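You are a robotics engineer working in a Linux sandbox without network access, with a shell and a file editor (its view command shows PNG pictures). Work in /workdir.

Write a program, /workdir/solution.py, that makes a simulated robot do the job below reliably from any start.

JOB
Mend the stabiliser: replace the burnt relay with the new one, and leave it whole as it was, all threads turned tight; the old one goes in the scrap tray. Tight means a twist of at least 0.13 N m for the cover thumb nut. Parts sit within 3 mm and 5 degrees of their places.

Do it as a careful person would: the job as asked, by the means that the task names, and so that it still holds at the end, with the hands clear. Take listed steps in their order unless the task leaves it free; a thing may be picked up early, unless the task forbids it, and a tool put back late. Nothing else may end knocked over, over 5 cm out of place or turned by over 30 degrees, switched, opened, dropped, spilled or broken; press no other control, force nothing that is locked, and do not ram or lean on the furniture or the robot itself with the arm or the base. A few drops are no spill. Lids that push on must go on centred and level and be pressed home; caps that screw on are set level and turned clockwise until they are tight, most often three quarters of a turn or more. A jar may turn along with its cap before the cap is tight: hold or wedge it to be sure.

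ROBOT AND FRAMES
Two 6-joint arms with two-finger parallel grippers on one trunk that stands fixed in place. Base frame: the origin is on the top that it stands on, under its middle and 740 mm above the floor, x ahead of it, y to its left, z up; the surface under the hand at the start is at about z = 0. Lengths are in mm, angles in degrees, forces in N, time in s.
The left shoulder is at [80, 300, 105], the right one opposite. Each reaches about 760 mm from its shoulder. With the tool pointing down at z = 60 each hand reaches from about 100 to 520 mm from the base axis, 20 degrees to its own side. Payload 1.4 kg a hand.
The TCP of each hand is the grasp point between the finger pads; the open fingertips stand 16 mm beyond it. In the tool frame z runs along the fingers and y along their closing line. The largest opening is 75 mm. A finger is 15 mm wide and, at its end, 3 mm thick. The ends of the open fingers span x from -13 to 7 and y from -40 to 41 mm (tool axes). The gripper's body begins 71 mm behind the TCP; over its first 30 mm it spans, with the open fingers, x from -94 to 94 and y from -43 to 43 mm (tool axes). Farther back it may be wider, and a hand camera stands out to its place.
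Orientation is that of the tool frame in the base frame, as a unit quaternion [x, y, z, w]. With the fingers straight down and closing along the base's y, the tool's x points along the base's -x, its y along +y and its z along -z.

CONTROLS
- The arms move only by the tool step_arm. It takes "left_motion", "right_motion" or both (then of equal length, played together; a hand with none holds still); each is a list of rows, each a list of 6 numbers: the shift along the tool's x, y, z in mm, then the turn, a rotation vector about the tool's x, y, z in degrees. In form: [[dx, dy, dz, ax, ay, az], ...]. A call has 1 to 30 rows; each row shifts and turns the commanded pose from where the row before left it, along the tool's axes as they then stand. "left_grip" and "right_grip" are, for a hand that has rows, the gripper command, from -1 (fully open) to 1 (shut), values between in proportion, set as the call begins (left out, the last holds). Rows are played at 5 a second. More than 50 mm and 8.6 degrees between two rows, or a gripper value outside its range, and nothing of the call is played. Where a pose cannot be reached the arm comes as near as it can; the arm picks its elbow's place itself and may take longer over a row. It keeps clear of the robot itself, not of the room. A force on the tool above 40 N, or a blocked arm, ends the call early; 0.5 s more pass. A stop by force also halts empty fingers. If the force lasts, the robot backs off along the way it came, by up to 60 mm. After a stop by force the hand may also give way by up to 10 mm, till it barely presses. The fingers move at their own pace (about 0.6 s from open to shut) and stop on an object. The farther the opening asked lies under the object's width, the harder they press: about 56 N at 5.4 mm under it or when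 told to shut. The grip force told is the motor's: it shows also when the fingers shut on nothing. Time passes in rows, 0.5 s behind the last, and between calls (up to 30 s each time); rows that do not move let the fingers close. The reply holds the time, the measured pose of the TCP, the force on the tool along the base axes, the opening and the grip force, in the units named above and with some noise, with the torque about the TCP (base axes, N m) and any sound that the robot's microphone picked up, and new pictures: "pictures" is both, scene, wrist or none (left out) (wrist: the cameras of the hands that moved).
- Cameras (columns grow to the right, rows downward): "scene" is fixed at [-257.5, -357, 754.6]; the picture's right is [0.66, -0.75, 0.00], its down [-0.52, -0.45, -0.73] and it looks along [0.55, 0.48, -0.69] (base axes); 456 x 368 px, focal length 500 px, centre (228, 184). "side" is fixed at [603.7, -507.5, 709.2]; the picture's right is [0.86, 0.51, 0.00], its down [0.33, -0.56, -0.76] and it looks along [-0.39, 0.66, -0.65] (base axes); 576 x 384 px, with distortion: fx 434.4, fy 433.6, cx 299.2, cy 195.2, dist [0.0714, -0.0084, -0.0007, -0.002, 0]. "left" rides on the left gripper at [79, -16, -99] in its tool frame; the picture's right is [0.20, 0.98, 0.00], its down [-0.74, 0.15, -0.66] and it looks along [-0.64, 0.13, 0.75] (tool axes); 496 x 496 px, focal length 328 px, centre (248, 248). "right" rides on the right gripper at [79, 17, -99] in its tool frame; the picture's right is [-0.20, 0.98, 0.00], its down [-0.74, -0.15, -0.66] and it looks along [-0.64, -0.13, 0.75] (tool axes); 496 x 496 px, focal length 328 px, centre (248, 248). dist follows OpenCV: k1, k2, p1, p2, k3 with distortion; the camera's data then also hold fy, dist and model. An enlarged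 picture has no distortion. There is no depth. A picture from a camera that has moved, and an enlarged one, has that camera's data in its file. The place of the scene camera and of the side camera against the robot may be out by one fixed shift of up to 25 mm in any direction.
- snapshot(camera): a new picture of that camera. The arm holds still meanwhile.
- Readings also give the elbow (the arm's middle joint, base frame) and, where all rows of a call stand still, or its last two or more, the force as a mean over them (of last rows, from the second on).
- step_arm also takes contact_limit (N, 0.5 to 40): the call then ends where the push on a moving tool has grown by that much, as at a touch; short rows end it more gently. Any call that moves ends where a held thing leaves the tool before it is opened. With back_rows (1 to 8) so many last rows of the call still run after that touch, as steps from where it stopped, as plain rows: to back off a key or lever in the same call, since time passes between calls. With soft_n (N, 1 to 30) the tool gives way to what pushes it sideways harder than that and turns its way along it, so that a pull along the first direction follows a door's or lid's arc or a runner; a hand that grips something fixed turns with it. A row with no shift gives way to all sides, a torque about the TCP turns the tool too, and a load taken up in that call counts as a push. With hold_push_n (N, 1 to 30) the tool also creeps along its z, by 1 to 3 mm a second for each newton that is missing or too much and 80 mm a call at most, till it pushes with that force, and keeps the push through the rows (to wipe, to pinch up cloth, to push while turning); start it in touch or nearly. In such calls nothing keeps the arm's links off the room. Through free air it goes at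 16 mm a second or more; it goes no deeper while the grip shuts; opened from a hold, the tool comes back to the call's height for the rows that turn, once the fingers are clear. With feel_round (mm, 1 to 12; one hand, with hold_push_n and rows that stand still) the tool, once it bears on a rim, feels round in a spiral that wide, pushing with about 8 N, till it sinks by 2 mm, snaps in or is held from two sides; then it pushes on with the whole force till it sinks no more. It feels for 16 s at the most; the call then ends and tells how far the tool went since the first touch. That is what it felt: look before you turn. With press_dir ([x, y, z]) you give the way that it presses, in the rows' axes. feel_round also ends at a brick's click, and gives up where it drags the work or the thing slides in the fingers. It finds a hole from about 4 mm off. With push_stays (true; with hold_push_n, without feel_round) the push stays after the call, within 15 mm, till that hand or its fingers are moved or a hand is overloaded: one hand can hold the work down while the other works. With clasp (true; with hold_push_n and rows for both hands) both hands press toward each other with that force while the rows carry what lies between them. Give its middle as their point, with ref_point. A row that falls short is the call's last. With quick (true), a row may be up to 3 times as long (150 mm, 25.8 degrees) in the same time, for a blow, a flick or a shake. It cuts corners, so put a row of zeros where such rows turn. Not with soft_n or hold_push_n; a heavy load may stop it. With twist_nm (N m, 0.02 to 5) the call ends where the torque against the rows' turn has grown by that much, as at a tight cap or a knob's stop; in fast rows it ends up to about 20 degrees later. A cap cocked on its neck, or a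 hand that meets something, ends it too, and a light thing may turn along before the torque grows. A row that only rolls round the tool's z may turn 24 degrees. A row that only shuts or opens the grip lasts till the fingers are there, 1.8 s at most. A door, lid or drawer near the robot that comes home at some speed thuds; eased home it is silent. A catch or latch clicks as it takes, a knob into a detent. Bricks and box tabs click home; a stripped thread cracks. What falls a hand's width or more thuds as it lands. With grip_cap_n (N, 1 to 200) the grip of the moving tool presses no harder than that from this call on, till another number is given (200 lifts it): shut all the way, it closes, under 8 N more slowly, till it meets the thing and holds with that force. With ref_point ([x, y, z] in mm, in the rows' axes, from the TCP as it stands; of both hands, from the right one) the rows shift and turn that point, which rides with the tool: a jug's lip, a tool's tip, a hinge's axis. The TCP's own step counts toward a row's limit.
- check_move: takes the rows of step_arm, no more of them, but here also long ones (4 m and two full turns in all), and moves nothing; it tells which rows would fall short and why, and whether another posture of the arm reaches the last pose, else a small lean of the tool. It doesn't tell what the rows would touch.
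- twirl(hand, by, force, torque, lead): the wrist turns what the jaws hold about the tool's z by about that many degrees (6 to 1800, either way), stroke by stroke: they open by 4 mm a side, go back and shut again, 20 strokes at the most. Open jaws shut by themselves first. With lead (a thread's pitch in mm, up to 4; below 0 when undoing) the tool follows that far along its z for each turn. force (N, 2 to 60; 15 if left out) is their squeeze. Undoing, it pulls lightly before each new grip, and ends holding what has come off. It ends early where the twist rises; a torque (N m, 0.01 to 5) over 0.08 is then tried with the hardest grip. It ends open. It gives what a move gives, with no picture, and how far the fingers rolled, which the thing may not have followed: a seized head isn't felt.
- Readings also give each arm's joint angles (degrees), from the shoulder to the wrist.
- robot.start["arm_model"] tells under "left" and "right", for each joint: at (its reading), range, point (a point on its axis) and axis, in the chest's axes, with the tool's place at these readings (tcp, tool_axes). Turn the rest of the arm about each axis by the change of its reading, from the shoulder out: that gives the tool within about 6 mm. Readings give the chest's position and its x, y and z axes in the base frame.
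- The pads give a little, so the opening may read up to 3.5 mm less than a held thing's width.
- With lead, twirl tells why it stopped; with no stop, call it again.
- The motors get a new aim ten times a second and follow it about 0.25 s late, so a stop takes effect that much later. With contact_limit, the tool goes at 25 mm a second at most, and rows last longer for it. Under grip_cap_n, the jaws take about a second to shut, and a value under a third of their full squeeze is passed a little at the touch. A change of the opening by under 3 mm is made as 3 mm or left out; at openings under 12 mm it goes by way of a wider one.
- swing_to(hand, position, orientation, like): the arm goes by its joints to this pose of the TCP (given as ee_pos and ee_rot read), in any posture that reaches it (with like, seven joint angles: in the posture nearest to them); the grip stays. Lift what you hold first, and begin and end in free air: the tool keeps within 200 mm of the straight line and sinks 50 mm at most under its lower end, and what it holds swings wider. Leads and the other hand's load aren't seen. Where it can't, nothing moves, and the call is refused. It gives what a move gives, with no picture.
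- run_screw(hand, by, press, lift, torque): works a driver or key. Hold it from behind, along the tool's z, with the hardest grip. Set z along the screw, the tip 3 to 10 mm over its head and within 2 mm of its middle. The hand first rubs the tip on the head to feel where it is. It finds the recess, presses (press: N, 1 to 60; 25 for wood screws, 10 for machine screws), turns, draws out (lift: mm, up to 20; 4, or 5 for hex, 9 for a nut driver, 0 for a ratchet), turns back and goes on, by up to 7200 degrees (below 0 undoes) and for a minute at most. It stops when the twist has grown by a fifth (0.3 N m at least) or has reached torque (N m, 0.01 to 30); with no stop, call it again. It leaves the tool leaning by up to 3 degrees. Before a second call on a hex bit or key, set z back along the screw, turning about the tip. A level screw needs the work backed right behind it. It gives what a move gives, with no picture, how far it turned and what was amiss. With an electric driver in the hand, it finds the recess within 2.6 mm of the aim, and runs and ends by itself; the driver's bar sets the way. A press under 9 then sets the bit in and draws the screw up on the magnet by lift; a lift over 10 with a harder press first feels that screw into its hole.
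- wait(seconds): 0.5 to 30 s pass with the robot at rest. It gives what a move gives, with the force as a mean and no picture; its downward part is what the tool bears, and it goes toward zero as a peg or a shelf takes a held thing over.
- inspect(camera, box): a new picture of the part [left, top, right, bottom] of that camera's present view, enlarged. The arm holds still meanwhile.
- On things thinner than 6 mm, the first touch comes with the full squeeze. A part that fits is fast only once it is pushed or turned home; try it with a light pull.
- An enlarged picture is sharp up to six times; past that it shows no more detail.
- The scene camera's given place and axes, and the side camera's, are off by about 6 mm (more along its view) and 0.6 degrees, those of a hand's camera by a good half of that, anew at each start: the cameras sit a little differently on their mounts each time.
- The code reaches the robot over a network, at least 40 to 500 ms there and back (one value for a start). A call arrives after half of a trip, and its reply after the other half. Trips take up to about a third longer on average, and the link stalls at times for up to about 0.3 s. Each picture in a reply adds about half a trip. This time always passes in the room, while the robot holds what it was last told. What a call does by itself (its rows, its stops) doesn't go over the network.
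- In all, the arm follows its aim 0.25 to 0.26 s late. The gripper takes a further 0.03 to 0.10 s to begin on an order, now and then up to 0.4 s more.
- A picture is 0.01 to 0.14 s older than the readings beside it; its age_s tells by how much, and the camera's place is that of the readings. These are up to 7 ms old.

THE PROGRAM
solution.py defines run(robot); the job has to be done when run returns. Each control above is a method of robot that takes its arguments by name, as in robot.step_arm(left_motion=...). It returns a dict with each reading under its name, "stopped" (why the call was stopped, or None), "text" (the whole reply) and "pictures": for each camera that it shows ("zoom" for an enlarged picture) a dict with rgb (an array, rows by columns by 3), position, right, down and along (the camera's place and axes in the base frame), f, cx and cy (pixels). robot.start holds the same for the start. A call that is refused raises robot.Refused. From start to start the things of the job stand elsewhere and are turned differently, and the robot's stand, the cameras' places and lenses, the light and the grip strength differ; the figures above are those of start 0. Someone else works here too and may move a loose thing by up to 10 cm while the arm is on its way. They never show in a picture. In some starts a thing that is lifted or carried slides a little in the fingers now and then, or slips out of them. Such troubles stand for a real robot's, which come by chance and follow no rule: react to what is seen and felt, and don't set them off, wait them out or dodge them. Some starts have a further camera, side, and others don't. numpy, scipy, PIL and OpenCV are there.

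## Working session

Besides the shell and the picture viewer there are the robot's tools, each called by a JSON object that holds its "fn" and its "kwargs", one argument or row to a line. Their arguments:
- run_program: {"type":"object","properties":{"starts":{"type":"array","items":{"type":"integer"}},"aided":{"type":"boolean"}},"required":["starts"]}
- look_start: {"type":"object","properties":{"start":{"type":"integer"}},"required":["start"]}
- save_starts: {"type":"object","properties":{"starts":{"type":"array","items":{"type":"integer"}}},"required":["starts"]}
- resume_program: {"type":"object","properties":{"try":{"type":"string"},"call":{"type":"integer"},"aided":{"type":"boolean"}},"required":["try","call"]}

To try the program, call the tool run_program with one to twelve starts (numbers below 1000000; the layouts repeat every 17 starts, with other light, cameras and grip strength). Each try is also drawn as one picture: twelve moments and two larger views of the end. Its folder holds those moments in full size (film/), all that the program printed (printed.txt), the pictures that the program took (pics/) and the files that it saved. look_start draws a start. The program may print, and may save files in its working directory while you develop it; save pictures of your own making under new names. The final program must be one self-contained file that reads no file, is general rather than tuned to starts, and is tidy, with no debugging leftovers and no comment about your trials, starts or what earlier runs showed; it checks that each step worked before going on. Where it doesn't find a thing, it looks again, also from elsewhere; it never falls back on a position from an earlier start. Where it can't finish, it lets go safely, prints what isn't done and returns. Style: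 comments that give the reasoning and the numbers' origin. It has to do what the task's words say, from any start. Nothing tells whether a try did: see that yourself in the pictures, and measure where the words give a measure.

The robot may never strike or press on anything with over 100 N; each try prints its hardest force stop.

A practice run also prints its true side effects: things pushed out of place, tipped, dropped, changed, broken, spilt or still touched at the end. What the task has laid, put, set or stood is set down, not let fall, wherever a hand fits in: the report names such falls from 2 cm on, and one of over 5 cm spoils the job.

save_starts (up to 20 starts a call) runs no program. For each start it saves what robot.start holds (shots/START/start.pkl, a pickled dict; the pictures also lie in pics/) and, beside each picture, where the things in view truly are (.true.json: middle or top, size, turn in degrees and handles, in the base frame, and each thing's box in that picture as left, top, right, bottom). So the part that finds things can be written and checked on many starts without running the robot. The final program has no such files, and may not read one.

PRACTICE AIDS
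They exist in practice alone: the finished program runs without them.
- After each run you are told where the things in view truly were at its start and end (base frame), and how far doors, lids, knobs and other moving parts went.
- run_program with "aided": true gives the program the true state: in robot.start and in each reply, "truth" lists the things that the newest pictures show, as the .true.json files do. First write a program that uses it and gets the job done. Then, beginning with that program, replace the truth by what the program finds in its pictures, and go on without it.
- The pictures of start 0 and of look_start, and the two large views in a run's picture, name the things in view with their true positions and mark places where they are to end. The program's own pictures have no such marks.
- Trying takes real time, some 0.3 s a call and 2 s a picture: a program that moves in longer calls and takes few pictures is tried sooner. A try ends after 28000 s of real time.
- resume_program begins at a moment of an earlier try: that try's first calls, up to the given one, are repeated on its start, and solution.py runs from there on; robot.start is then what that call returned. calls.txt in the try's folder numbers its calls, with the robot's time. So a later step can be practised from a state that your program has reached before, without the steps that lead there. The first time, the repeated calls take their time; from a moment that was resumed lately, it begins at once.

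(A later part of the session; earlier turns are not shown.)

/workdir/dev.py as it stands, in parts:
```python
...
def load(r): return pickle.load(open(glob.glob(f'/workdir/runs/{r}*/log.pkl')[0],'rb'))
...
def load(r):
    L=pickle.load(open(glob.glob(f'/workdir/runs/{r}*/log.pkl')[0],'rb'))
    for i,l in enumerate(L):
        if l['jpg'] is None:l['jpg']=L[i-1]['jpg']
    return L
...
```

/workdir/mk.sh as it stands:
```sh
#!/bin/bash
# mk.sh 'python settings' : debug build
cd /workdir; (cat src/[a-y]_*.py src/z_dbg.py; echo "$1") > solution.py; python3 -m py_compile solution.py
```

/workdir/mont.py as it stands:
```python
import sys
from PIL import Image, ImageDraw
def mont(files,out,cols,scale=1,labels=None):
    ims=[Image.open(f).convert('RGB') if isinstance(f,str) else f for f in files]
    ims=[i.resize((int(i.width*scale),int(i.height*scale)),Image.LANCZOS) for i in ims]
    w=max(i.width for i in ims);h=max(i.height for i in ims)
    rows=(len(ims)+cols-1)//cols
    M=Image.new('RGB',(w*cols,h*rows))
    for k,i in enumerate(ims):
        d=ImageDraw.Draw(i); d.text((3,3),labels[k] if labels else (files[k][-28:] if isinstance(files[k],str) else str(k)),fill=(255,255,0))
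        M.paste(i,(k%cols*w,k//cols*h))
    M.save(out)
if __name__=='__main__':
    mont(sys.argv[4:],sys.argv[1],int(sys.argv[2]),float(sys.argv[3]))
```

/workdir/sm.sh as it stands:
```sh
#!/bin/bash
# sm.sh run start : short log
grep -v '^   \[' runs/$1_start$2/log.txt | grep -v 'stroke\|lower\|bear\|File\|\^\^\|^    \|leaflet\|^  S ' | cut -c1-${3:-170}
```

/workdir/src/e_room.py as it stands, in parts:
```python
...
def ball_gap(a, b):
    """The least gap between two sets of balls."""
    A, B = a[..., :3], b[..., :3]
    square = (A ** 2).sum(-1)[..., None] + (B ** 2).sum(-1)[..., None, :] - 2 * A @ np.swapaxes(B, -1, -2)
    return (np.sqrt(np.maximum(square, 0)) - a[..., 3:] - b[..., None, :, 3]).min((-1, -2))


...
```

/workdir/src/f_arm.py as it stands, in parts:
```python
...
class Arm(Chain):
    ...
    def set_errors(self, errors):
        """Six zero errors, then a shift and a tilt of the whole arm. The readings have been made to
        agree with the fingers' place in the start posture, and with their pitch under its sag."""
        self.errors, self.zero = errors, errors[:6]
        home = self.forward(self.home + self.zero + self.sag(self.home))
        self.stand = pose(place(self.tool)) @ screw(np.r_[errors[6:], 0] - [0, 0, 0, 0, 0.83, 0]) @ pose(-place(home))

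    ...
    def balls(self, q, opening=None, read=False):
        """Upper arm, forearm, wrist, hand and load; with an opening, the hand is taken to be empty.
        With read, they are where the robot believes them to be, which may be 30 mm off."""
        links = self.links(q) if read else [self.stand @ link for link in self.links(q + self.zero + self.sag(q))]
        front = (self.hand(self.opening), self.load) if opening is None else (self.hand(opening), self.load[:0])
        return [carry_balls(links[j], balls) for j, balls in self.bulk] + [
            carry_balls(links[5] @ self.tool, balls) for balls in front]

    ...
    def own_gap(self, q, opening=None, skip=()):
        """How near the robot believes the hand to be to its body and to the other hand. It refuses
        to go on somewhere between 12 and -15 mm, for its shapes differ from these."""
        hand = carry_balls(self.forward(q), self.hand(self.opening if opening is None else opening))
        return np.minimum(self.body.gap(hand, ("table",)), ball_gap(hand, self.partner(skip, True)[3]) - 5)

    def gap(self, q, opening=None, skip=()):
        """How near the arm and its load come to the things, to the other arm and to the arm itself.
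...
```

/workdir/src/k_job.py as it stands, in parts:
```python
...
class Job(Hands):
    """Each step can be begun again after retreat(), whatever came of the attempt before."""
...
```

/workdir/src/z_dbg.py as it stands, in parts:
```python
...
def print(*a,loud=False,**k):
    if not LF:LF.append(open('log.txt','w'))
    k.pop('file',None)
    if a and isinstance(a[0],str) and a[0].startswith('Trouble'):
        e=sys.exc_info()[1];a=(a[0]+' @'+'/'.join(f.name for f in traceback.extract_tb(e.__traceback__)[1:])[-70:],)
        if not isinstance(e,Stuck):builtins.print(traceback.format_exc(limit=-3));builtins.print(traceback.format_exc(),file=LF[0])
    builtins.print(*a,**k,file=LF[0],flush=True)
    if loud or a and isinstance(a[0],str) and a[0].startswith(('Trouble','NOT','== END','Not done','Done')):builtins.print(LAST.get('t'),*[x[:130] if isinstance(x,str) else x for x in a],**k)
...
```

{"fn": "run_program", "kwargs": {
  "starts": [80,81,82,83,84,85,87,88,104,105,92,94],
  "aided": true
}}

```text
start 80: the program ran to its end; ended at 1229 s after 830 calls; force stops 0; side effects: none; picture: runs/042_start80/film.png
truly, at the start (base frame, mm): stabiliser cover middle [253.0, 10.0, 99.0], turned -90.0 degrees; new relay middle [104.0, 117.0, 18.0], turned 0.0 degrees; cover thumb nut middle [289.0, -62.0, 129.0], turned -90.0 degrees; cover thumb nut middle [217.0, 82.0, 129.0], turned -90.0 degrees; scrap top [238.0, -220.0, 4.0], turned -90.0 degrees; scrap tray middle [238.0, -220.0, 13.0], turned -90.0 degrees; relay holder middle [223.0, 210.0, 10.0], turned -90.0 degrees; leaflet middle [572.0, 52.0, 133.0], turned -71.0 degrees; voltage stabiliser middle [253.0, 10.0, 67.0], turned -90.0 degrees
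truly, at the end (base frame, mm): stabiliser cover middle [253.0, 10.0, 99.0], turned -90.0 degrees; cover thumb nut middle [289.0, -62.0, 129.0], turned -80.0 degrees; cover thumb nut middle [217.0, 82.0, 128.0], turned 83.0 degrees; burnt relay middle [244.0, -224.0, 22.0], turned 45.0 degrees; scrap top [238.0, -220.0, 4.0], turned -90.0 degrees; scrap tray middle [238.0, -220.0, 13.0], turned -90.0 degrees; relay holder middle [222.0, 208.0, 10.0], turned -90.0 degrees; voltage stabiliser middle [253.0, 10.0, 67.0], turned -90.0 degrees
464.3 Trouble: the right arm found no free way. @pull/w/hold_down/go/route
552.8 MOVE tray [-32.  -67.5   0. ]
558.6 Trouble: the tray doesn't show in its place. @scrap/confirm
578.6 Trouble: the right arm found no free way. @scrap/carry_over/go/route
623.1 MOVE new relay [-40.9 -54.6   0. ]
634.2 Trouble: the new relay doesn't show in its place. @plug/examine/study/confirm
812.5 MOVE cover [-26.3 -45.1   0. ]
830.5 Trouble: the cover doesn't show in its place. @put_cover_on/fetch/pick/confirm
1072.0 Trouble: the second nut doesn't show in its place. @<lambda>/screw_on/fetch/pick/confirm
1228.5 == END call 830 t 1228.5 real 1474

start 81: the program ran to its end; ended at 1307 s after 854 calls; force stops 0; side effects: none; picture: runs/042_start81/film.png
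truly, at the start (base frame, mm): stabiliser cover middle [203.0, 60.0, 99.0], turned -90.0 degrees; new relay middle [284.0, 257.0, 18.0], turned -14.0 degrees; cover thumb nut middle [239.0, -12.0, 129.0], turned -90.0 degrees; cover thumb nut middle [167.0, 132.0, 129.0], turned -90.0 degrees; scrap top [188.0, -170.0, 4.0], turned -90.0 degrees; relay holder middle [173.0, 260.0, 10.0], turned -90.0 degrees; leaflet middle [451.0, 164.0, 133.0], turned -91.0 degrees; voltage stabiliser middle [203.0, 60.0, 67.0], turned -90.0 degrees; scrap tray middle [188.0, -170.0, 13.0], turned -90.0 degrees
truly, at the end (base frame, mm): stabiliser cover middle [203.0, 61.0, 99.0], turned -90.0 degrees; new relay middle [191.0, 14.0, 81.0], turned -90.0 degrees; cover thumb nut middle [239.0, -12.0, 128.0], turned -110.0 degrees; cover thumb nut middle [167.0, 132.0, 128.0], turned 82.0 degrees; relay holder middle [171.0, 258.0, 10.0], turned -90.0 degrees; scrap tray middle [190.0, -170.0, 13.0], turned -90.0 degrees; leaflet middle [451.0, 164.0, 133.0], turned -91.0 degrees; voltage stabiliser middle [203.0, 60.0, 67.0], turned -90.0 degrees
613.5 MOVE new relay [  7.6 -36.3   0. ]
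613.5 MOVE holder [60.3 48.7  0. ]
631.6 Trouble: the new relay doesn't show in its place. @plug/fetch/pick/confirm
719.5 Trouble: the holder doesn't show in its place. @plug/fetch/leave/stand_up/insert/confirm
880.7 MOVE cover [-92.7 -21.    0. ]
893.0 Trouble: the cover doesn't show in its place. @put_cover_on/fetch/pick/confirm
1307.1 == END call 854 t 1307.1 real 1480

start 82: the program ran to its end; ended at 1066 s after 744 calls; force stops 0; side effects: none; picture: runs/042_start82/film.png
truly, at the start (base frame, mm): stabiliser cover middle [253.0, 10.0, 99.0], turned -90.0 degrees; new relay middle [321.0, 210.0, 18.0], turned 156.0 degrees; cover thumb nut middle [289.0, -62.0, 129.0], turned -90.0 degrees; cover thumb nut middle [217.0, 82.0, 129.0], turned -90.0 degrees; scrap top [238.0, -220.0, 4.0], turned -90.0 degrees; scrap tray middle [238.0, -220.0, 13.0], turned -90.0 degrees; relay holder middle [223.0, 210.0, 10.0], turned -90.0 degrees; leaflet middle [474.0, -10.0, 133.0], turned -90.0 degrees; voltage stabiliser middle [253.0, 10.0, 67.0], turned -90.0 degrees
truly, at the end (base frame, mm): stabiliser cover middle [253.0, 11.0, 99.0], turned -90.0 degrees; cover thumb nut middle [289.0, -62.0, 128.0], turned 78.0 degrees; cover thumb nut middle [217.0, 82.0, 128.0], turned 78.0 degrees; burnt relay middle [243.0, -221.0, 22.0], turned -33.0 degrees; scrap top [239.0, -221.0, 4.0], turned -90.0 degrees; scrap tray middle [239.0, -221.0, 13.0], turned -90.0 degrees; relay holder middle [220.0, 210.0, 10.0], turned -90.0 degrees; voltage stabiliser middle [253.0, 10.0, 67.0], turned -90.0 degrees; leaflet middle [474.0, -10.0, 133.0], turned -90.0 degrees
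538.7 MOVE holder [31. 41.  0.]
570.5 Trouble: the holder doesn't show in its place. @plug/fetch/leave/stand_up/insert/confirm
737.6 MOVE first nut [87.1 24.6  0. ]
750.6 Trouble: the first nut doesn't show in its place. @<lambda>/screw_on/fetch/pick/confirm
1066.0 == END call 744 t 1066.0 real 1289

start 83: the program ran to its end; ended at 1159 s after 832 calls; force stops 0; side effects: none; picture: runs/042_start83/film.png
truly, at the start (base frame, mm): stabiliser cover middle [253.0, 10.0, 99.0], turned -90.0 degrees; new relay middle [131.0, 231.0, 18.0], turned -5.0 degrees; cover thumb nut middle [289.0, -62.0, 129.0], turned -90.0 degrees; cover thumb nut middle [217.0, 82.0, 129.0], turned -90.0 degrees; scrap tray middle [238.0, -220.0, 13.0], turned -90.0 degrees; leaflet middle [499.0, -105.0, 133.0], turned -85.0 degrees; relay holder middle [223.0, 210.0, 10.0], turned -90.0 degrees; voltage stabiliser middle [253.0, 10.0, 67.0], turned -90.0 degrees
truly, at the end (base frame, mm): stabiliser cover middle [253.0, 10.0, 99.0], turned -90.0 degrees; new relay middle [241.0, -36.0, 81.0], turned -90.0 degrees; cover thumb nut middle [289.0, -62.0, 128.0], turned -87.0 degrees; cover thumb nut middle [217.0, 82.0, 128.0], turned 77.0 degrees; burnt relay middle [244.0, -224.0, 22.0], turned -34.0 degrees; scrap top [239.0, -220.0, 4.0], turned -90.0 degrees; scrap tray middle [239.0, -220.0, 13.0], turned -90.0 degrees; relay holder middle [225.0, 208.0, 10.0], turned -90.0 degrees; leaflet middle [499.0, -105.0, 133.0], turned -85.0 degrees; voltage stabiliser middle [253.0, 10.0, 67.0], turned -90.0 degrees
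236.9 Trouble: the first nut slipped out of the fingers. @>/undo/put_aside/leave/w/set_down/carry_over/go/follow/trace/play/play
522.9 MOVE tray [29.  49.1  0. ]
528.9 Trouble: the tray doesn't show in its place. @scrap/confirm
567.2 Trouble: something is in the way of the burnt relay. @scrap/w/set_down
608.9 MOVE holder [ 26.7 -35.3   0. ]
639.6 Trouble: the holder doesn't show in its place. @plug/fetch/leave/stand_up/insert/confirm
1159.0 == END call 832 t 1159.0 real 1370

start 84: the program ran to its end; ended at 854 s after 573 calls; force stops 0; side effects: none; picture: runs/042_start84/film.png
truly, at the start (base frame, mm): stabiliser cover middle [253.0, -90.0, 99.0], turned -90.0 degrees; new relay middle [94.0, 168.0, 18.0], turned 178.0 degrees; cover thumb nut middle [289.0, -162.0, 129.0], turned -90.0 degrees; cover thumb nut middle [217.0, -18.0, 129.0], turned -90.0 degrees; scrap top [238.0, -320.0, 4.0], turned -90.0 degrees; leaflet middle [470.0, -42.0, 133.0], turned -89.0 degrees; voltage stabiliser middle [253.0, -90.0, 67.0], turned -90.0 degrees; scrap tray middle [238.0, -320.0, 13.0], turned -90.0 degrees; relay holder middle [107.0, 120.0, 10.0], turned -87.0 degrees
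truly, at the end (base frame, mm): stabiliser cover middle [497.0, 450.0, 53.0], turned -20.0 degrees; new relay middle [94.0, 168.0, 18.0], turned 178.0 degrees; cover thumb nut middle [399.0, -398.0, 7.0], turned -81.0 degrees; cover thumb nut middle [249.0, 100.0, 7.0], turned 2.0 degrees; burnt relay middle [245.0, -310.0, 22.0], turned 62.0 degrees; scrap top [238.0, -320.0, 4.0], turned -90.0 degrees; scrap tray middle [238.0, -320.0, 13.0], turned -90.0 degrees; voltage stabiliser middle [253.0, -90.0, 67.0], turned -90.0 degrees; relay holder middle [107.0, 120.0, 10.0], turned -87.0 degrees; leaflet middle [470.0, -42.0, 133.0], turned -89.0 degrees
588.7 Trouble: the new relay was in the fingers' way. @plug/fetch/pick
639.3 Trouble: the new relay was in the fingers' way. @plug/fetch/pick
692.3 Trouble: the new relay was in the fingers' way. @plug/fetch/pick
734.6 Trouble: something is in the way of the right arm. @plug/fetch/pick/w/lower
785.3 Trouble: the new relay was in the fingers' way. @plug/fetch/pick
834.3 Trouble: something is in the way of the right arm. @plug/fetch/pick/w/lower
834.3 NOT DONE plug the new relay in

start 85: the program ran to its end; ended at 1247 s after 883 calls; force stops 0; side effects: none; picture: runs/042_start85/film.png
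truly, at the start (base frame, mm): stabiliser cover middle [253.0, 10.0, 99.0], turned -90.0 degrees; new relay middle [359.0, 175.0, 18.0], turned 20.0 degrees; cover thumb nut middle [289.0, -62.0, 129.0], turned -90.0 degrees; cover thumb nut middle [217.0, 82.0, 129.0], turned -90.0 degrees; scrap top [238.0, -220.0, 4.0], turned -90.0 degrees; scrap tray middle [238.0, -220.0, 13.0], turned -90.0 degrees; relay holder middle [223.0, 210.0, 10.0], turned -90.0 degrees; leaflet middle [547.0, 65.0, 133.0], turned -99.0 degrees; voltage stabiliser middle [253.0, 10.0, 67.0], turned -90.0 degrees
truly, at the end (base frame, mm): stabiliser cover middle [253.0, 10.0, 99.0], turned -90.0 degrees; new relay middle [242.0, -36.0, 81.0], turned -90.0 degrees; cover thumb nut middle [289.0, -62.0, 128.0], turned -138.0 degrees; cover thumb nut middle [217.0, 82.0, 128.0], turned -97.0 degrees; burnt relay middle [242.0, -223.0, 22.0], turned 42.0 degrees; scrap top [238.0, -220.0, 4.0], turned -90.0 degrees; scrap tray middle [238.0, -220.0, 13.0], turned -90.0 degrees; relay holder middle [225.0, 214.0, 10.0], turned -90.0 degrees; voltage stabiliser middle [253.0, 10.0, 67.0], turned -90.0 degrees; leaflet middle [547.0, 65.0, 133.0], turned -99.0 degrees
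498.5 MOVE tray [58.7 37.5  0. ]
504.2 Trouble: the tray doesn't show in its place. @scrap/confirm
526.5 Trouble: the right arm didn't get where it was sent. @scrap/carry_over/go
567.3 MOVE new relay [36.3 75.8  0. ]
577.1 Trouble: the new relay doesn't show in its place. @plug/examine/study/confirm
811.3 MOVE cover [52.7 -1.7  0. ]
830.3 Trouble: the cover doesn't show in its place. @put_cover_on/fetch/pick/confirm
1080.1 MOVE second nut [79.9 29.9  0. ]
1090.5 Trouble: the second nut doesn't show in its place. @<lambda>/screw_on/fetch/pick/confirm
1247.3 == END call 883 t 1247.3 real 1477

start 87: the program ran to its end; ended at 1444 s after 842 calls; force stops 0; side effects: none; picture: runs/042_start87/film.png
truly, at the start (base frame, mm): stabiliser cover middle [253.0, -90.0, 99.0], turned -90.0 degrees; new relay middle [22.0, -100.0, 18.0], turned -1.0 degrees; cover thumb nut middle [289.0, -162.0, 129.0], turned -90.0 degrees; cover thumb nut middle [217.0, -18.0, 129.0], turned -90.0 degrees; scrap top [238.0, -320.0, 4.0], turned -90.0 degrees; scrap tray middle [238.0, -320.0, 13.0], turned -90.0 degrees; voltage stabiliser middle [253.0, -90.0, 67.0], turned -90.0 degrees; leaflet middle [493.0, -136.0, 133.0], turned -109.0 degrees; relay holder middle [223.0, 110.0, 10.0], turned -90.0 degrees
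truly, at the end (base frame, mm): stabiliser cover middle [252.0, -90.0, 99.0], turned -90.0 degrees; cover thumb nut middle [289.0, -162.0, 128.0], turned 73.0 degrees; cover thumb nut middle [217.0, -18.0, 128.0], turned -69.0 degrees; burnt relay middle [242.0, -339.0, 27.0], turned 59.0 degrees; scrap top [238.0, -320.0, 4.0], turned -90.0 degrees; scrap tray middle [238.0, -320.0, 13.0], turned -90.0 degrees; relay holder middle [218.0, 112.0, 10.0], turned -90.0 degrees; voltage stabiliser middle [253.0, -90.0, 67.0], turned -90.0 degrees; leaflet middle [493.0, -136.0, 133.0], turned -109.0 degrees
674.9 MOVE tray [  2.1 -30.2   0. ]
701.9 MOVE holder [ 2.9 49.6  0. ]
758.3 Trouble: the holder doesn't show in its place. @plug/fetch/leave/stand_up/insert/confirm
1237.2 MOVE second nut [ 44.5 -64.7   0. ]
1250.8 Trouble: the second nut doesn't show in its place. @<lambda>/screw_on/fetch/pick/confirm
1444.2 == END call 842 t 1444.2 real 1548

start 88: the program ran to its end; ended at 899 s after 639 calls; force stops 0; side effects: none; picture: runs/042_start88/film.png
truly, at the start (base frame, mm): stabiliser cover middle [253.0, 10.0, 99.0], turned -90.0 degrees; new relay middle [355.0, 173.0, 18.0], turned 133.0 degrees; cover thumb nut middle [289.0, -62.0, 129.0], turned -90.0 degrees; cover thumb nut middle [217.0, 82.0, 129.0], turned -90.0 degrees; scrap top [238.0, -220.0, 4.0], turned -90.0 degrees; scrap tray middle [238.0, -220.0, 13.0], turned -90.0 degrees; relay holder middle [223.0, 210.0, 10.0], turned -90.0 degrees; leaflet middle [571.0, 52.0, 133.0], turned -110.0 degrees; voltage stabiliser middle [253.0, 10.0, 67.0], turned -90.0 degrees
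truly, at the end (base frame, mm): stabiliser cover middle [253.0, 10.0, 99.0], turned -90.0 degrees; new relay middle [241.0, -36.0, 81.0], turned -90.0 degrees; cover thumb nut middle [400.0, -249.0, 7.0], turned -59.0 degrees; cover thumb nut middle [217.0, 82.0, 129.0], turned -88.0 degrees; scrap tray middle [238.0, -220.0, 13.0], turned -90.0 degrees; relay holder middle [222.0, 208.0, 10.0], turned -90.0 degrees; voltage stabiliser middle [253.0, 10.0, 67.0], turned -90.0 degrees
714.7 MOVE first nut [43.9 -1.9  0. ]
726.4 Trouble: the first nut doesn't show in its place. @<lambda>/screw_on/fetch/pick/confirm
872.8 MOVE second nut [16.9 94.2  0. ]
872.8 Trouble: no hand can take the second nut to its place. @<lambda>/screw_on/fetch/w/next_move
882.1 Trouble: no hand can take the second nut to its place. @<lambda>/screw_on/fetch/w/next_move
885.1 Trouble: no hand can take the second nut to its place. @<lambda>/screw_on/fetch/w/next_move
888.0 Trouble: no hand can take the second nut to its place. @<lambda>/screw_on/fetch/w/next_move
891.1 Trouble: no hand can take the second nut to its place. @<lambda>/screw_on/fetch/w/next_move
893.9 Trouble: no hand can take the second nut to its place. @<lambda>/screw_on/fetch/w/next_move
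893.9 NOT DONE tighten the second nut

start 104: the program ran to its end; ended at 1221 s after 835 calls; force stops 0; side effects: none; picture: runs/042_start104/film.png
truly, at the start (base frame, mm): stabiliser cover middle [253.0, -90.0, 99.0], turned -90.0 degrees; new relay middle [22.0, -100.0, 18.0], turned -1.0 degrees; cover thumb nut middle [289.0, -162.0, 129.0], turned -90.0 degrees; cover thumb nut middle [217.0, -18.0, 129.0], turned -90.0 degrees; scrap top [238.0, -320.0, 4.0], turned -90.0 degrees; scrap tray middle [238.0, -320.0, 13.0], turned -90.0 degrees; voltage stabiliser middle [253.0, -90.0, 67.0], turned -90.0 degrees; leaflet middle [493.0, -136.0, 133.0], turned -109.0 degrees; relay holder middle [223.0, 110.0, 10.0], turned -90.0 degrees
truly, at the end (base frame, mm): stabiliser cover middle [252.0, -90.0, 99.0], turned -90.0 degrees; new relay middle [241.0, -136.0, 81.0], turned -90.0 degrees; cover thumb nut middle [289.0, -162.0, 128.0], turned -108.0 degrees; cover thumb nut middle [217.0, -18.0, 128.0], turned 129.0 degrees; burnt relay middle [246.0, -324.0, 22.0], turned -48.0 degrees; scrap top [238.0, -320.0, 4.0], turned -90.0 degrees; scrap tray middle [238.0, -320.0, 13.0], turned -90.0 degrees; voltage stabiliser middle [253.0, -90.0, 67.0], turned -90.0 degrees; relay holder middle [225.0, 109.0, 10.0], turned -90.0 degrees; leaflet middle [493.0, -136.0, 133.0], turned -109.0 degrees
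568.4 MOVE holder [-61.8 -27.    0. ]
614.6 Trouble: the holder doesn't show in its place. @plug/fetch/leave/stand_up/insert/confirm
830.0 MOVE first nut [-25.2  16.6   0. ]
847.0 Trouble: the first nut doesn't show in its place. @<lambda>/screw_on/fetch/pick/confirm
1220.8 == END call 835 t 1220.8 real 1424

start 105: the program ran to its end; ended at 1289 s after 765 calls; force stops 0; side effects: none; picture: runs/042_start105/film.png
truly, at the start (base frame, mm): stabiliser cover middle [253.0, 10.0, 99.0], turned -90.0 degrees; new relay middle [355.0, 173.0, 18.0], turned 133.0 degrees; cover thumb nut middle [289.0, -62.0, 129.0], turned -90.0 degrees; cover thumb nut middle [217.0, 82.0, 129.0], turned -90.0 degrees; scrap top [238.0, -220.0, 4.0], turned -90.0 degrees; scrap tray middle [238.0, -220.0, 13.0], turned -90.0 degrees; relay holder middle [223.0, 210.0, 10.0], turned -90.0 degrees; leaflet middle [571.0, 52.0, 133.0], turned -110.0 degrees; voltage stabiliser middle [253.0, 10.0, 67.0], turned -90.0 degrees
truly, at the end (base frame, mm): stabiliser cover middle [254.0, 11.0, 99.0], turned -90.0 degrees; new relay middle [241.0, -36.0, 81.0], turned -90.0 degrees; cover thumb nut middle [289.0, -62.0, 128.0], turned 87.0 degrees; cover thumb nut middle [217.0, 82.0, 128.0], turned -134.0 degrees; burnt relay middle [239.0, -212.0, 22.0], turned -179.0 degrees; scrap top [239.0, -218.0, 4.0], turned -90.0 degrees; scrap tray middle [239.0, -218.0, 13.0], turned -90.0 degrees; relay holder middle [223.0, 207.0, 10.0], turned -90.0 degrees; voltage stabiliser middle [253.0, 10.0, 67.0], turned -90.0 degrees
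593.0 MOVE new relay [-45.6  74.9   0. ]
593.0 MOVE holder [-71.5 -62.9   0. ]
602.4 Trouble: the new relay doesn't show in its place. @plug/examine/study/confirm
651.9 Trouble: the holder doesn't show in its place. @plug/fetch/leave/stand_up/insert/confirm
771.6 MOVE cover [21.3 86.8  0. ]
795.4 Trouble: the cover doesn't show in its place. @put_cover_on/fetch/pick/confirm
915.2 MOVE first nut [-65.3  49.5   0. ]
926.9 Trouble: the first nut doesn't show in its place. @<lambda>/screw_on/fetch/pick/confirm
947.2 Trouble: the first nut doesn't show in its place. @<lambda>/screw_on/fetch/pick/confirm
1289.0 == END call 765 t 1289.0 real 1406

start 92: the program ran to its end; ended at 1523 s after 926 calls; force stops 2, the hardest at 40 N; side effects: none; picture: runs/042_start92/film.png
truly, at the start (base frame, mm): stabiliser cover middle [253.0, -90.0, 99.0], turned -90.0 degrees; new relay middle [229.0, 220.0, 18.0], turned 128.0 degrees; cover thumb nut middle [289.0, -162.0, 129.0], turned -90.0 degrees; cover thumb nut middle [217.0, -18.0, 129.0], turned -90.0 degrees; scrap top [238.0, -320.0, 4.0], turned -90.0 degrees; leaflet middle [522.0, -188.0, 133.0], turned -74.0 degrees; scrap tray middle [238.0, -320.0, 13.0], turned -90.0 degrees; voltage stabiliser middle [253.0, -90.0, 67.0], turned -90.0 degrees; relay holder middle [223.0, 110.0, 10.0], turned -90.0 degrees
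truly, at the end (base frame, mm): stabiliser cover middle [253.0, -90.0, 99.0], turned -90.0 degrees; new relay middle [241.0, -136.0, 81.0], turned -90.0 degrees; cover thumb nut middle [289.0, -162.0, 129.0], turned -97.0 degrees; cover thumb nut middle [217.0, -18.0, 128.0], turned -77.0 degrees; burnt relay middle [240.0, -318.0, 22.0], turned -106.0 degrees; scrap top [238.0, -320.0, 4.0], turned -90.0 degrees; scrap tray middle [238.0, -320.0, 13.0], turned -90.0 degrees; relay holder middle [223.0, 108.0, 10.0], turned -90.0 degrees; voltage stabiliser middle [253.0, -90.0, 67.0], turned -90.0 degrees; leaflet middle [522.0, -188.0, 133.0], turned -74.0 degrees
609.4 MOVE new relay [-47.3  50.4   0. ]
618.7 Trouble: the new relay doesn't show in its place. @plug/examine/study/confirm
670.8 Trouble: the new relay was in the fingers' way. @plug/fetch/pick
872.7 MOVE cover [-18.5  33.1   0. ]
892.7 Trouble: the cover doesn't show in its place. @put_cover_on/fetch/pick/confirm
1007.6 MOVE first nut [-42.3  17.8   0. ]
1025.4 Trouble: the first nut doesn't show in its place. @<lambda>/screw_on/fetch/pick/confirm
1522.7 == END call 926 t 1522.7 real 1677

start 94: the program ran to its end; ended at 1046 s after 772 calls; force stops 0; side effects: none; picture: runs/042_start94/film.png
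truly, at the start (base frame, mm): stabiliser cover middle [253.0, 10.0, 99.0], turned -90.0 degrees; new relay middle [303.0, 280.0, 18.0], turned 1.0 degrees; cover thumb nut middle [289.0, -62.0, 129.0], turned -90.0 degrees; cover thumb nut middle [217.0, 82.0, 129.0], turned -90.0 degrees; scrap top [238.0, -220.0, 4.0], turned -90.0 degrees; scrap tray middle [238.0, -220.0, 13.0], turned -90.0 degrees; relay holder middle [223.0, 210.0, 10.0], turned -90.0 degrees; voltage stabiliser middle [253.0, 10.0, 67.0], turned -90.0 degrees; leaflet middle [601.0, -28.0, 133.0], turned -97.0 degrees
truly, at the end (base frame, mm): stabiliser cover middle [254.0, 9.0, 99.0], turned -90.0 degrees; new relay middle [241.0, -36.0, 81.0], turned -90.0 degrees; cover thumb nut middle [289.0, -62.0, 128.0], turned 72.0 degrees; cover thumb nut middle [217.0, 82.0, 129.0], turned -79.0 degrees; burnt relay middle [237.0, -213.0, 22.0], turned -91.0 degrees; scrap top [238.0, -220.0, 4.0], turned -90.0 degrees; scrap tray middle [238.0, -220.0, 13.0], turned -90.0 degrees; relay holder middle [223.0, 211.0, 10.0], turned -90.0 degrees; voltage stabiliser middle [253.0, 10.0, 67.0], turned -90.0 degrees
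870.3 MOVE second nut [-40.5 -15.6   0. ]
880.3 Trouble: the second nut doesn't show in its place. @<lambda>/screw_on/fetch/pick/confirm
1045.8 == END call 772 t 1045.8 real 1226
```

```bash
cd /workdir; ./sm.sh 042 84 190 | tail -32; grep -n "plug/fetch/pick" runs/042_start84/steps.txt | sed -n 1,24p | cut -c1-250
```

```text
  found tray 117.8 [ 238.  -320.5    2. ] 0 truth ([238.0, -320.0, 13.0], -90.0, 0)
  found new relay 117.8 [ 85.3 169.3  17.5] -179 truth ([94.0, 168.0, 18.0], 178.0, 90)
== 2 undo the first nut call 98 t 143.2 real 155
  set down [250. 100.   0.] 0
== 3 undo the second nut call 165 t 258.8 real 280
  set down [ 400. -400.    0.] 0
== 4 take the cover off call 232 t 375.0 real 395
  move cover left b40 [  0.   0. 146.] None
  set down [500.  450.  -45.6] 0
== 5 look inside call 273 t 427.1 real 440
   key 0.83   key -0.01   key -0.03   key 0.04 -> burnt relay -1 ([241.0, -136.0, 81.0], -90.0, 0)
== 6 pull the burnt relay call 283 t 437.0 real 447
  pull right b0 [-0. -0. 34.]
  press [-42.4 -48.5  45.5] 62.0 15 15.5 0
== 7 put it in the scrap tray call 333 t 532.0 real 643
  set down [ 249.5 -304.5   23.7] 45
== 8 plug the new relay in call 351 t 551.8 real 674
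  move new relay right b90 [ -0. -22.  26.] [ 213.3 -492.4   17.5]
Trouble: the new relay was in the fingers' way. @plug/fetch/pick
  found new relay 601.1 [ 85.3 169.3  17.5] -179 truth ([94.0, 168.0, 18.0], 178.0, 90)
  move new relay right b70 [ -0.  -20.7  33.5] [ 213.3 -492.4   17.5]
Trouble: the new relay was in the fingers' way. @plug/fetch/pick
  found new relay 656.6 [ 85.3 169.3  17.5] -179 truth ([94.0, 168.0, 18.0], 178.0, 90)
  move new relay right b80 [ -0.  -21.7  29.8] [ 213.3 -492.4   17.5]
Trouble: the new relay was in the fingers' way. @plug/fetch/pick
  found new relay 704.9 [ 85.4 169.2  17.5] -179 truth ([94.0, 168.0, 18.0], 178.0, 90)
  move new relay right b70 [ -0.  -20.7  33.5] [  94.6 -114.9   16.9]
  move new relay right b80 [ -0.  -21.7  29.8] [ 213.3 -492.4   17.5]
Trouble: the new relay was in the fingers' way. @plug/fetch/pick
  found new relay 800.9 [ 85.3 169.3  17.5] -179 truth ([94.0, 168.0, 18.0], 178.0, 90)
  move new relay right b70 [ -0.  -20.7  33.5] [  94.6 -114.9   16.9]
NOT DONE plug the new relay in
288:358 567.7 plug/fetch/pick/park/go l n6 p[225.1, 273.3, 157.5] f[-0.3, -1.1, -2.8] o75.0 q[ -2 -15   0 111  83  80   6] | left joints allow a turn about the tool's z of: [130.0, -100.0]
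289:359 569.5 plug/fetch/pick/park/go l n6 p[239.7, 359.2, 230.5] f[-0.4, -1.9, -2.9] o75.0 q[-18 -23   0  98  83  91   0] | left joints allow a turn about the tool's z of: [130.0, -130.0]
290:360 570.5 plug/fetch/pick/go/rest r n1 p[242.9, -352.0, 227.7] f[1.0, 0.7, -1.4] o50.0 q[-17 -20   0  96  85  90   1] | right joints allow a turn about the tool's z of: [130.0, -130.0]
291:361 572.0 plug/fetch/pick/go r n5 p[306.2, -256.6, 221.1] f[-2.1, -1.2, -3.8] o50.0 q[ 6 -5  0 86 85 89 20] | right joints allow a turn about the tool's z of: [100.0, -150.0]
292:362 573.6 plug/fetch/pick/go r n5 p[323.4, -118.9, 201.0] f[-3.8, -2.4, -3.4] o50.0 q[29 11  0 74 84 89 38] | right joints allow a turn about the tool's z of: [80.0, -160.0]
293:363 575.2 plug/fetch/pick/go r n5 p[268.2, 33.9, 160.4] f[-3.7, -5.1, -3.6] o50.0 q[52 28  0 62 84 89 57] | right joints allow a turn about the tool's z of: [60.0, -40.0]
294:364 576.6 plug/fetch/pick/go r n4 p[159.6, 127.8, 109.9] f[0.3, 0.7, 0.5] o50.0 q[71 40  0 54 83 88 73] | right joints allow a turn about the tool's z of: [40.0, -30.0]
295:365 578.0 plug/fetch/pick/go r n4 p[87.3, 156.3, 85.1] f[-1.9, -6.2, -2.0] o50.0 q[80 45  0 51 83 88 81] | right joints allow a turn about the tool's z of: [30.0, -20.0]
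296:367 579.0 plug/fetch/pick/move r n1 p[88.5, 158.4, 78.5] f[-2.7, -9.4, -1.9] o50.0 q[80 48  0 47 85 88 81] | right joints allow a turn about the tool's z of: [30.0, -10.0]
297:368 579.9 plug/fetch/pick/move r n1 p[89.1, 158.8, 77.3] f[0.1, -0.6, 6.7] o50.0 q[80 49  0 47 85 87 80] | right joints allow a turn about the tool's z of: [30.0, -10.0]
298:369 580.6 plug/fetch/pick/lower r n1 p[89.3, 158.5, 76.9] f[-1.0, -4.3, 5.2] o50.0 q[80 49  0 47 85 87 80] | right joints allow a turn about the tool's z of: [30.0, -10.0]
299:370 581.5 plug/fetch/pick/lower r n1 p[89.6, 158.6, 77.0] f[-0.7, 3.5, 9.2] o50.0 q[80 49  0 47 85 87 80] | right joints allow a turn about the tool's z of: [30.0, -10.0]
300:371 582.2 plug/fetch/pick/lower r n1 p[88.6, 158.7, 76.5] f[2.5, 6.0, 10.4] o50.0 q[80 49  0 47 85 87 80] | right joints allow a turn about the tool's z of: [30.0, -10.0]
301:372 583.0 plug/fetch/pick/lower r n1 p[88.9, 158.2, 76.0] f[-0.3, -4.6, 7.8] o50.0 q[80 49  0 47 85 87 80] | right joints allow a turn about the tool's z of: [30.0, -10.0]
302:373 583.9 plug/fetch/pick/lower r n1 p[89.5, 157.8, 76.0] f[-0.8, -2.6, 8.1] o50.0 q[80 49  0 47 85 87 80] | right joints allow a turn about the tool's z of: [30.0, 0.0]
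303:374 584.8 plug/fetch/pick/lower r n1 p[89.6, 157.8, 75.8] f[-2.0, -2.5, 9.2] o50.0 q[80 49  0 47 86 87 80] | right joints allow a turn about the tool's z of: [30.0, 0.0]
304:375 585.5 plug/fetch/pick/lower r n1 p[89.8, 157.6, 75.8] f[-1.2, -1.6, 10.6] o50.0 q[80 49  0 46 86 87 80] | right joints allow a turn about the tool's z of: [30.0, 0.0]
305:376 586.3 plug/fetch/pick/lower r n1 p[89.8, 157.6, 75.7] f[-0.4, 2.2, 12.6] o50.0 q[80 49  0 46 86 88 80] | right joints allow a turn about the tool's z of: [30.0, 0.0]
306:377 587.1 plug/fetch/pick/lower r n1 p[89.8, 157.7, 75.5] f[-0.2, 3.5, 14.5] o50.0 q[80 49  0 47 86 88 80] | right joints allow a turn about the tool's z of: [30.0, 0.0]
307:378 587.9 plug/fetch/pick/lower r n1 p[90.0, 157.5, 75.4] f[-0.9, 5.1, 14.9] o50.0 q[80 49  0 47 86 88 80] | right joints allow a turn about the tool's z of: [30.0, 0.0]
308:379 588.7 plug/fetch/pick/lower r n1 p[89.8, 157.0, 75.0] f[-1.2, -5.5, 11.2] o50.0 q[80 49  0 47 85 88 80] | right joints allow a turn about the tool's z of: [30.0, 0.0]
321:398 615.2 plug/fetch/pick/park/go l n6 p[226.5, 272.0, 159.6] f[-1.0, -1.4, -2.3] o75.0 q[ -1 -16   0 111  82  80   4] | left joints allow a turn about the tool's z of: [130.0, -120.0]
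322:399 617.0 plug/fetch/pick/park/go l n6 p[241.8, 360.9, 230.9] f[1.3, -0.9, -1.1] o75.0 q[-18 -23   0  98  82  90  -1] | left joints allow a turn about the tool's z of: [130.0, -130.0]
323:400 618.0 plug/fetch/pick/go/rest r n1 p[243.7, -352.7, 226.2] f[0.4, 0.8, 1.5] o50.0 q[-17 -20   0  96  85  90   2] | right joints allow a turn about the tool's z of: [130.0, -130.0]
```

```bash
cd /workdir; ./sm.sh 042 92 190 | tail -42
```

```text
  move cover left b40 [  0.   0. 146.] None
  set down [500.  350.  -45.6] 0
== 5 look inside call 273 t 487.2 real 464
   key 0.46   key -0.04   key -0.01   key -0.01 -> burnt relay 0 ([241.0, -136.0, 81.0], -90.0, 0)
== 6 pull the burnt relay call 283 t 499.4 real 474
  pull right b10 [-0.  -0.9 33.9]
  press [-49.1 -35.2  44.4] 65.0 16 15.9 0
== 7 put it in the scrap tray call 329 t 585.8 real 635
  set down [ 242.5 -300.3   23.7] 45
== 8 plug the new relay in call 348 t 609.4 real 689
MOVE new relay [-47.3  50.4   0. ]
Trouble: the new relay doesn't show in its place. @plug/examine/study/confirm
  found new relay 627.8 [222.6 227.4  17.5] 128 truth ([229.0, 220.0, 18.0], 128.0, 90)
  move new relay left b130 [-10.    0.   17.6] [300.  284.7  17.5]
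Trouble: the new relay was in the fingers' way. @plug/fetch/pick
  found new relay 684.2 [228.3 230.2  17.5] 126 truth ([234.0, 223.0, 18.0], 126.0, 90)
  move new relay left b90 [-0. -5. 29.] [305.2 285.6  17.5]
   ! 740.5 stopped in row 1 (left hand): the force on the tool passed its limit at 40 N (the readings are from after the stop); the  plug/fetch/leave/set_down/let_go/rest
  set down [305.2 285.6  17.5] 90
  move new relay left b60 [-0.  -4.3 31.5] [223.1 109.3  24. ]
   key 0.65   key 0.18   key 0.23   key 0.28 -> new relay -104 ([225.0, 109.0, 40.0], 166.0, 0)
  move new relay right b0 [-0. -0. 34.] None
== 9 put the cover on call 527 t 872.7 real 1027
MOVE cover [-18.5  33.1   0. ]
  move cover left b40 [  0.   0. 146.] None
  move cover left b40 [  0.   0. 146.] None
Trouble: the cover doesn't show in its place. @put_cover_on/fetch/pick/confirm
  found cover 900.1 [499.2 351.3  38.2] 50 truth ([500.0, 350.0, 53.0], -40.0, 0)
  move cover left b50 [  0.   0. 146.] None
  move cover left b50 [  0.   0. 146.] None
== 10 tighten the first nut call 611 t 1007.6 real 1172
MOVE first nut [-42.3  17.8   0. ]
  move first nut right b0 [ 0.  0. 19.] None
Trouble: the first nut doesn't show in its place. @<lambda>/screw_on/fetch/pick/confirm
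  found first nut 1039.4 [347.4  99.2   6.5] 3 truth 
  move first nut left b0 [ 0.  0. 19.] None
  tight True 0.06 0.34 19.2 11
== 11 tighten the second nut call 827 t 1337.6 real 1476
  move second nut right b0 [ 0.  0. 19.] None
  tight True 0.05 0.28 19.6 37
== 12 clear the hands call 921 t 1512.3 real 1671
== END call 926 t 1522.7 real 1677
```

```bash
cd /workdir; ls runs/042_start84/film | head -20; grep -n "leant\|would meet" runs/042_start84/steps.txt | cut -c1-420 | head -8; ./sm.sh 042 84 | grep -n "^  S" ; grep "^  S " runs/042_start84/log.txt | cut -c1-400
```

```text
00_0s.png
01_34s.png
02_71s.png
03_120s.png
04_156s.png
05_224s.png
06_316s.png
07_451s.png
08_588s.png
09_692s.png
10_782s.png
11_854s.png
330:408 630.5 plug/fetch/pick/move r n2 p[87.5, 158.7, 76.9] f[-3.1, 3.8, 6.0] o50.0 q[ 98  50   0  50  85 109 -81] | right hand out of reach, approached as far as the arm can: row 1 (row 1: the arm would meet the robot's body; short by 10.0 mm and 0.0 degrees) / right joints allow a turn about the tool's z of: [0.0, -30.0]
333:411 632.9 plug/fetch/pick/lower r n1 p[88.1, 157.8, 76.9] f[-2.8, -4.2, 3.2] o50.0 q[ 98  50   0  50  85 109 -82] | right hand out of reach, approached as far as the arm can: row 1 (row 1: the arm would meet the other arm; short by 4.0 mm and 1.0 degrees) / right joints allow a turn about the tool's z of: [0.0, -30.0]
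334:412 633.7 plug/fetch/pick/lower r n1 p[88.1, 157.8, 76.9] f[-1.0, -3.8, 3.7] o50.0 q[ 98  50   0  50  85 109 -82] | right hand out of reach, approached as far as the arm can: row 1 (row 1: the arm would meet the other arm; short by 4.0 mm and 1.0 degrees) / right joints allow a turn about the tool's z of: [0.0, -30.0]
335:413 634.5 plug/fetch/pick/lower r n1 p[88.1, 157.8, 76.9] f[-1.0, -3.9, 3.8] o50.0 q[ 98  50   0  50  85 109 -82] | right hand out of reach, approached as far as the arm can: row 1 (row 1: the arm would meet the other arm; short by 4.0 mm and 1.0 degrees) / right joints allow a turn about the tool's z of: [0.0, -30.0]
336:414 635.3 plug/fetch/pick/lower r n1 p[88.2, 157.9, 76.9] f[-1.1, -4.4, 2.8] o50.0 q[ 98  50   0  50  85 109 -82] | right hand out of reach, approached as far as the arm can: row 1 (row 1: the arm would meet the other arm; short by 3.0 mm and 1.0 degrees) / right joints allow a turn about the tool's z of: [0.0, -30.0]
337:415 636.1 plug/fetch/pick/lower r n1 p[88.2, 157.9, 76.9] f[-0.7, -3.8, 2.9] o50.0 q[ 98  50   0  50  85 109 -82] | right hand out of reach, approached as far as the arm can: row 1 (row 1: the arm would meet the other arm; short by 3.0 mm and 1.0 degrees) / right joints allow a turn about the tool's z of: [0.0, -30.0]
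338:416 636.9 plug/fetch/pick/lower r n1 p[88.2, 157.9, 76.9] f[-1.4, -4.3, 3.1] o50.0 q[ 98  50   0  50  85 109 -82] | right hand out of reach, approached as far as the arm can: row 1 (row 1: the arm would meet the other arm; short by 3.0 mm and 1.0 degrees) / right joints allow a turn about the tool's z of: [0.0, -30.0]
339:417 637.7 plug/fetch/pick/lower r n1 p[88.2, 157.9, 76.9] f[-1.7, -4.5, 2.9] o50.0 q[ 98  50   0  50  85 109 -82] | right hand out of reach, approached as far as the arm can: row 1 (row 1: the arm would meet the other arm; short by 3.0 mm and 1.0 degrees) / right joints allow a turn about the tool's z of: [0.0, -30.0]
  S [253.4 -90.5   0.    0.    0.   -0.3] ([253.0, -90.0, 67.0], -90.0, 0) [ 0.1 -0.1 -0.4  0.7 -0.2  0.5 -0.  -0.7  0.  -0.2  0.4] [ 0.1 -0.3  0.2 -3.2  1.2 -0.4  0.   0.7  0.1  0.1  0. ] [-0.7  1.8  4.4] [ 5.7 -3.3  6.6]
```

View /workdir/runs/042_start84/film.png

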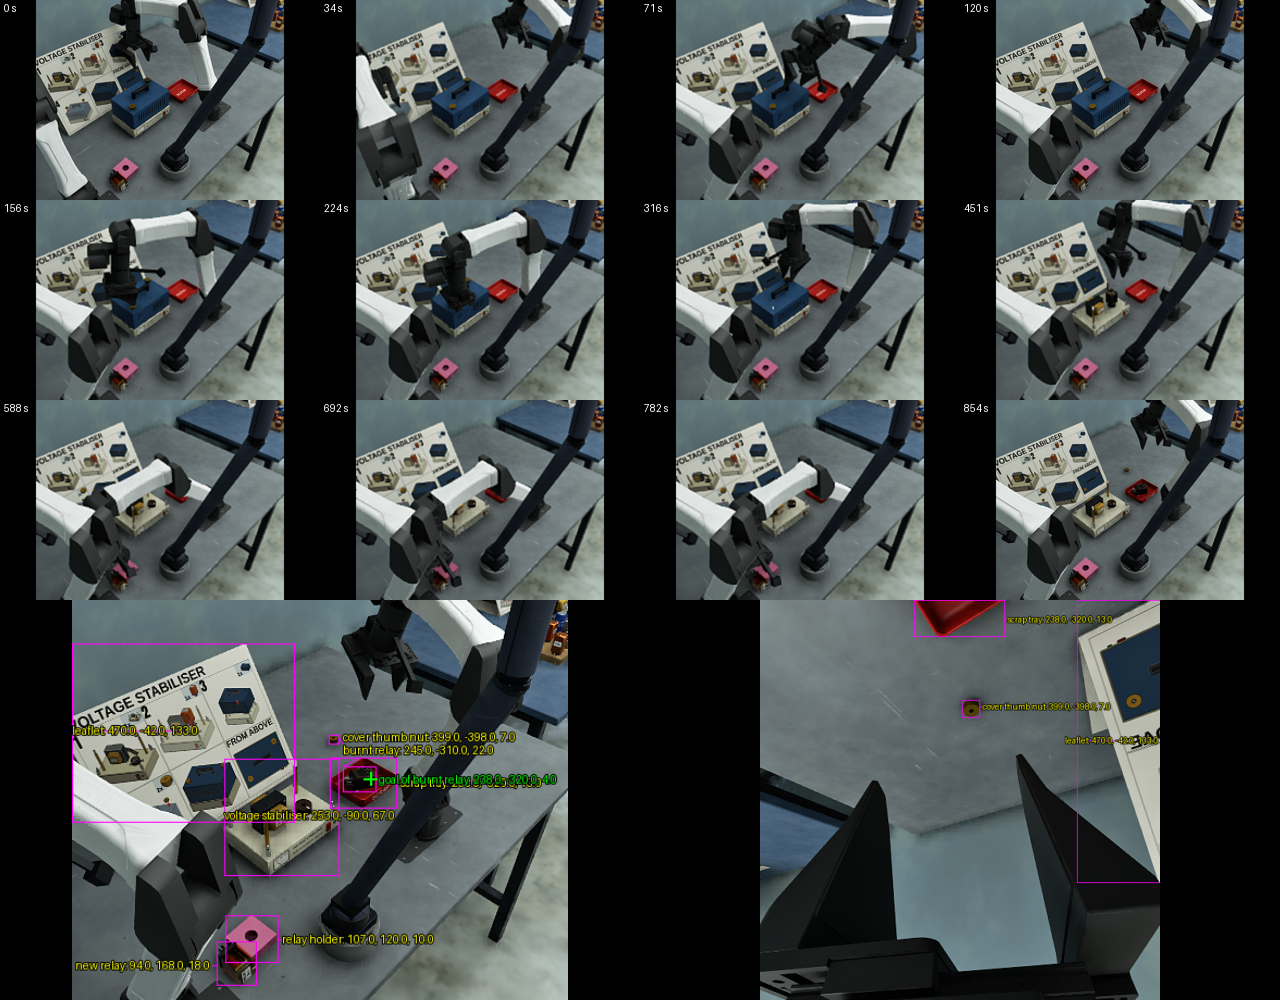

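```bash
cd /workdir; python3 - <<'E'
from PIL import Image
a=Image.open('runs/042_start84/film/08_588s.png');print(a.size)
E
grep -n "start16\|L16" -r x/*.py | head -3; for d in 038_start33 039_start50 040_start67; do echo $d; ./sm.sh ${d%_*} ${d##*start} | grep -A8 "== 8" | cut -c1-140; done
```

```text
(640, 400)
038_start33
039_start50
== 8 plug the new relay in call 413 t 746.1 real 705
  move new relay left b90 [ -0. -22.  26.] [194.8 235.7  17.5]
Trouble: the left arm would meet the robot's body.
  move new relay left b90 [ -0. -22.  26.] [200.  234.8  17.5]
Trouble: the left arm would meet the robot's body.
  move new relay left b70 [ -0.  -20.7  33.5] [194.8 235.7  17.5]
Trouble: the left arm would meet the robot's body.
  move new relay left b110 [ -0.  -20.7  18.5] [200.  234.8  17.5]
Trouble: the left arm would meet the robot's body.
040_start67
== 8 plug the new relay in call 394 t 633.2 real 667
  move new relay right b90 [ -0. -22.  26.] [  94.8 -114.3   17.5]
Trouble: the new relay was in the fingers' way. @plug/fetch/pick
  found new relay 692.8 [ 84.1 169.4  17.5] -179 truth ([94.0, 168.0, 18.0], 178.0, 90)
  move new relay right b90 [ -0. -22.  26.] [ 213.2 -492.4   17.5]
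  move new relay right b80 [ -0.  -21.7  29.8] [  94.8 -114.3   17.5]
Trouble: the new relay was in the fingers' way. @plug/fetch/pick
  found new relay 792.4 [ 84.  169.5  17.5] -179 truth ([94.0, 168.0, 18.0], 178.0, 90)
  move new relay right b80 [ -0.  -21.7  29.8] [115.  -97.4  17.5]
```

View /workdir/runs/042_start84/film/08_588s.png

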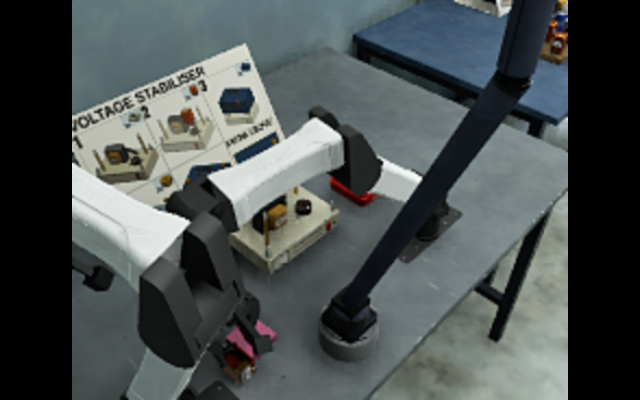

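```bash
cd /workdir; cat > x/c1.py <<'E'
from dev import *
st=pickle.load(open('runs/042_start84/states.pkl','rb'))[8]
class R: start=st['start']
j=Job(R);j.room.things=st['things'];j.room.table=st['table']
for a,d in zip(j.arms,st['arms']):a.__dict__.update(d);a.set_errors(a.errors)
j.__dict__.update(st['more'])
l,r=j.arms
l.q=np.array([-18,-23,98,83,91,0.]);r.opening=50
print(l.low,l.high)
for q in ([80,49,47,85,87,80.],[98,50,50,85,109,-82.]):
    q=np.array(q);r.q=q
    B=r.balls(q);O=l.balls(l.q)
    for n,b in zip('upper fore wrist hand'.split(),B):
        print(n,[round(float(ball_gap(b,o))) for o in O[:4]],{k:round(float(j.room.gap(b,[x for x in (*j.room.things,'table') if x!=k]))) for k in j.room.things if j.room.gap(b,[x for x in (*j.room.things,'table') if x!=k])<50})
    print(B[2].round(),B[3][-4:].round(),r.own_gap(q))
print(O[0].round())
E
python3 -c "exec(open('x/c1.py').read())"
./mk.sh '
RESUME=("042_start84",8);STOP=9;TRIES=1
def exp(s):
    l,r=s.arms
    arm,g,stop=s.next_move("new relay",s.socket_toll)
    s.park(l);T=s.room["new relay"]@g
    r.go(r.nearest(shift(z=45)@T),grip=50)
    print("h",r.lower(T,20,5,60),r.q,r.force,loud=True)
    for c in s.cameras:c.look(np.array([80,220,170.]),190)
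    r.ease();s.lift(r,10)
    l.go(l.solve(l.facing(l.base+330*bearing(55)+200*EZ,20))[0])
    print("h",r.lower(T,3,5,60),r.q,r.force,l.q,loud=True)
    for c in s.cameras:c.look(np.array([80,220,170.]),190)
Job.plug=exp'
```

```text
[-148.  -88.    2.  -88.    2. -118.] [173. 118. 175.  88. 178. 118.]
upper [287, 307, 387, 323] {'right': 10}
fore [92, 116, 150, 79] {}
wrist [49, 145, 147, 42] {}
hand [36, 178, 209, 106] {'left': 33, 'holder': 33, 'new relay': 19}
[[127. 167. 236.  40.]
 [136. 221. 237.  38.]] [[126. 168. 194.  42.]
 [ -2. 184. 178.  25.]
 [ 32. 182. 187.  15.]
 [ 67. 178. 197.  15.]] 92.31688441057496
upper [274, 290, 409, 333] {'mast': 36, 'right': 10}
fore [33, 75, 243, 141] {'mast': 21}
wrist [14, 120, 259, 137] {}
hand [30, 170, 231, 130] {'left': 30, 'holder': 36, 'new relay': 23}
[[-21. 169. 213.  40.]
 [-29. 223. 210.  38.]] [[ -6. 169. 174.  42.]
 [120. 155. 202.  25.]
 [ 85. 157. 199.  15.]
 [ 49. 160. 196.  15.]] 62.16886313143728
[[ 51. 298. 177.  38.]
 [ 34. 292. 219.  40.]
 [ 16. 287. 262.  41.]
 [ -1. 282. 304.  42.]
 [-18. 276. 347.  44.]]
```

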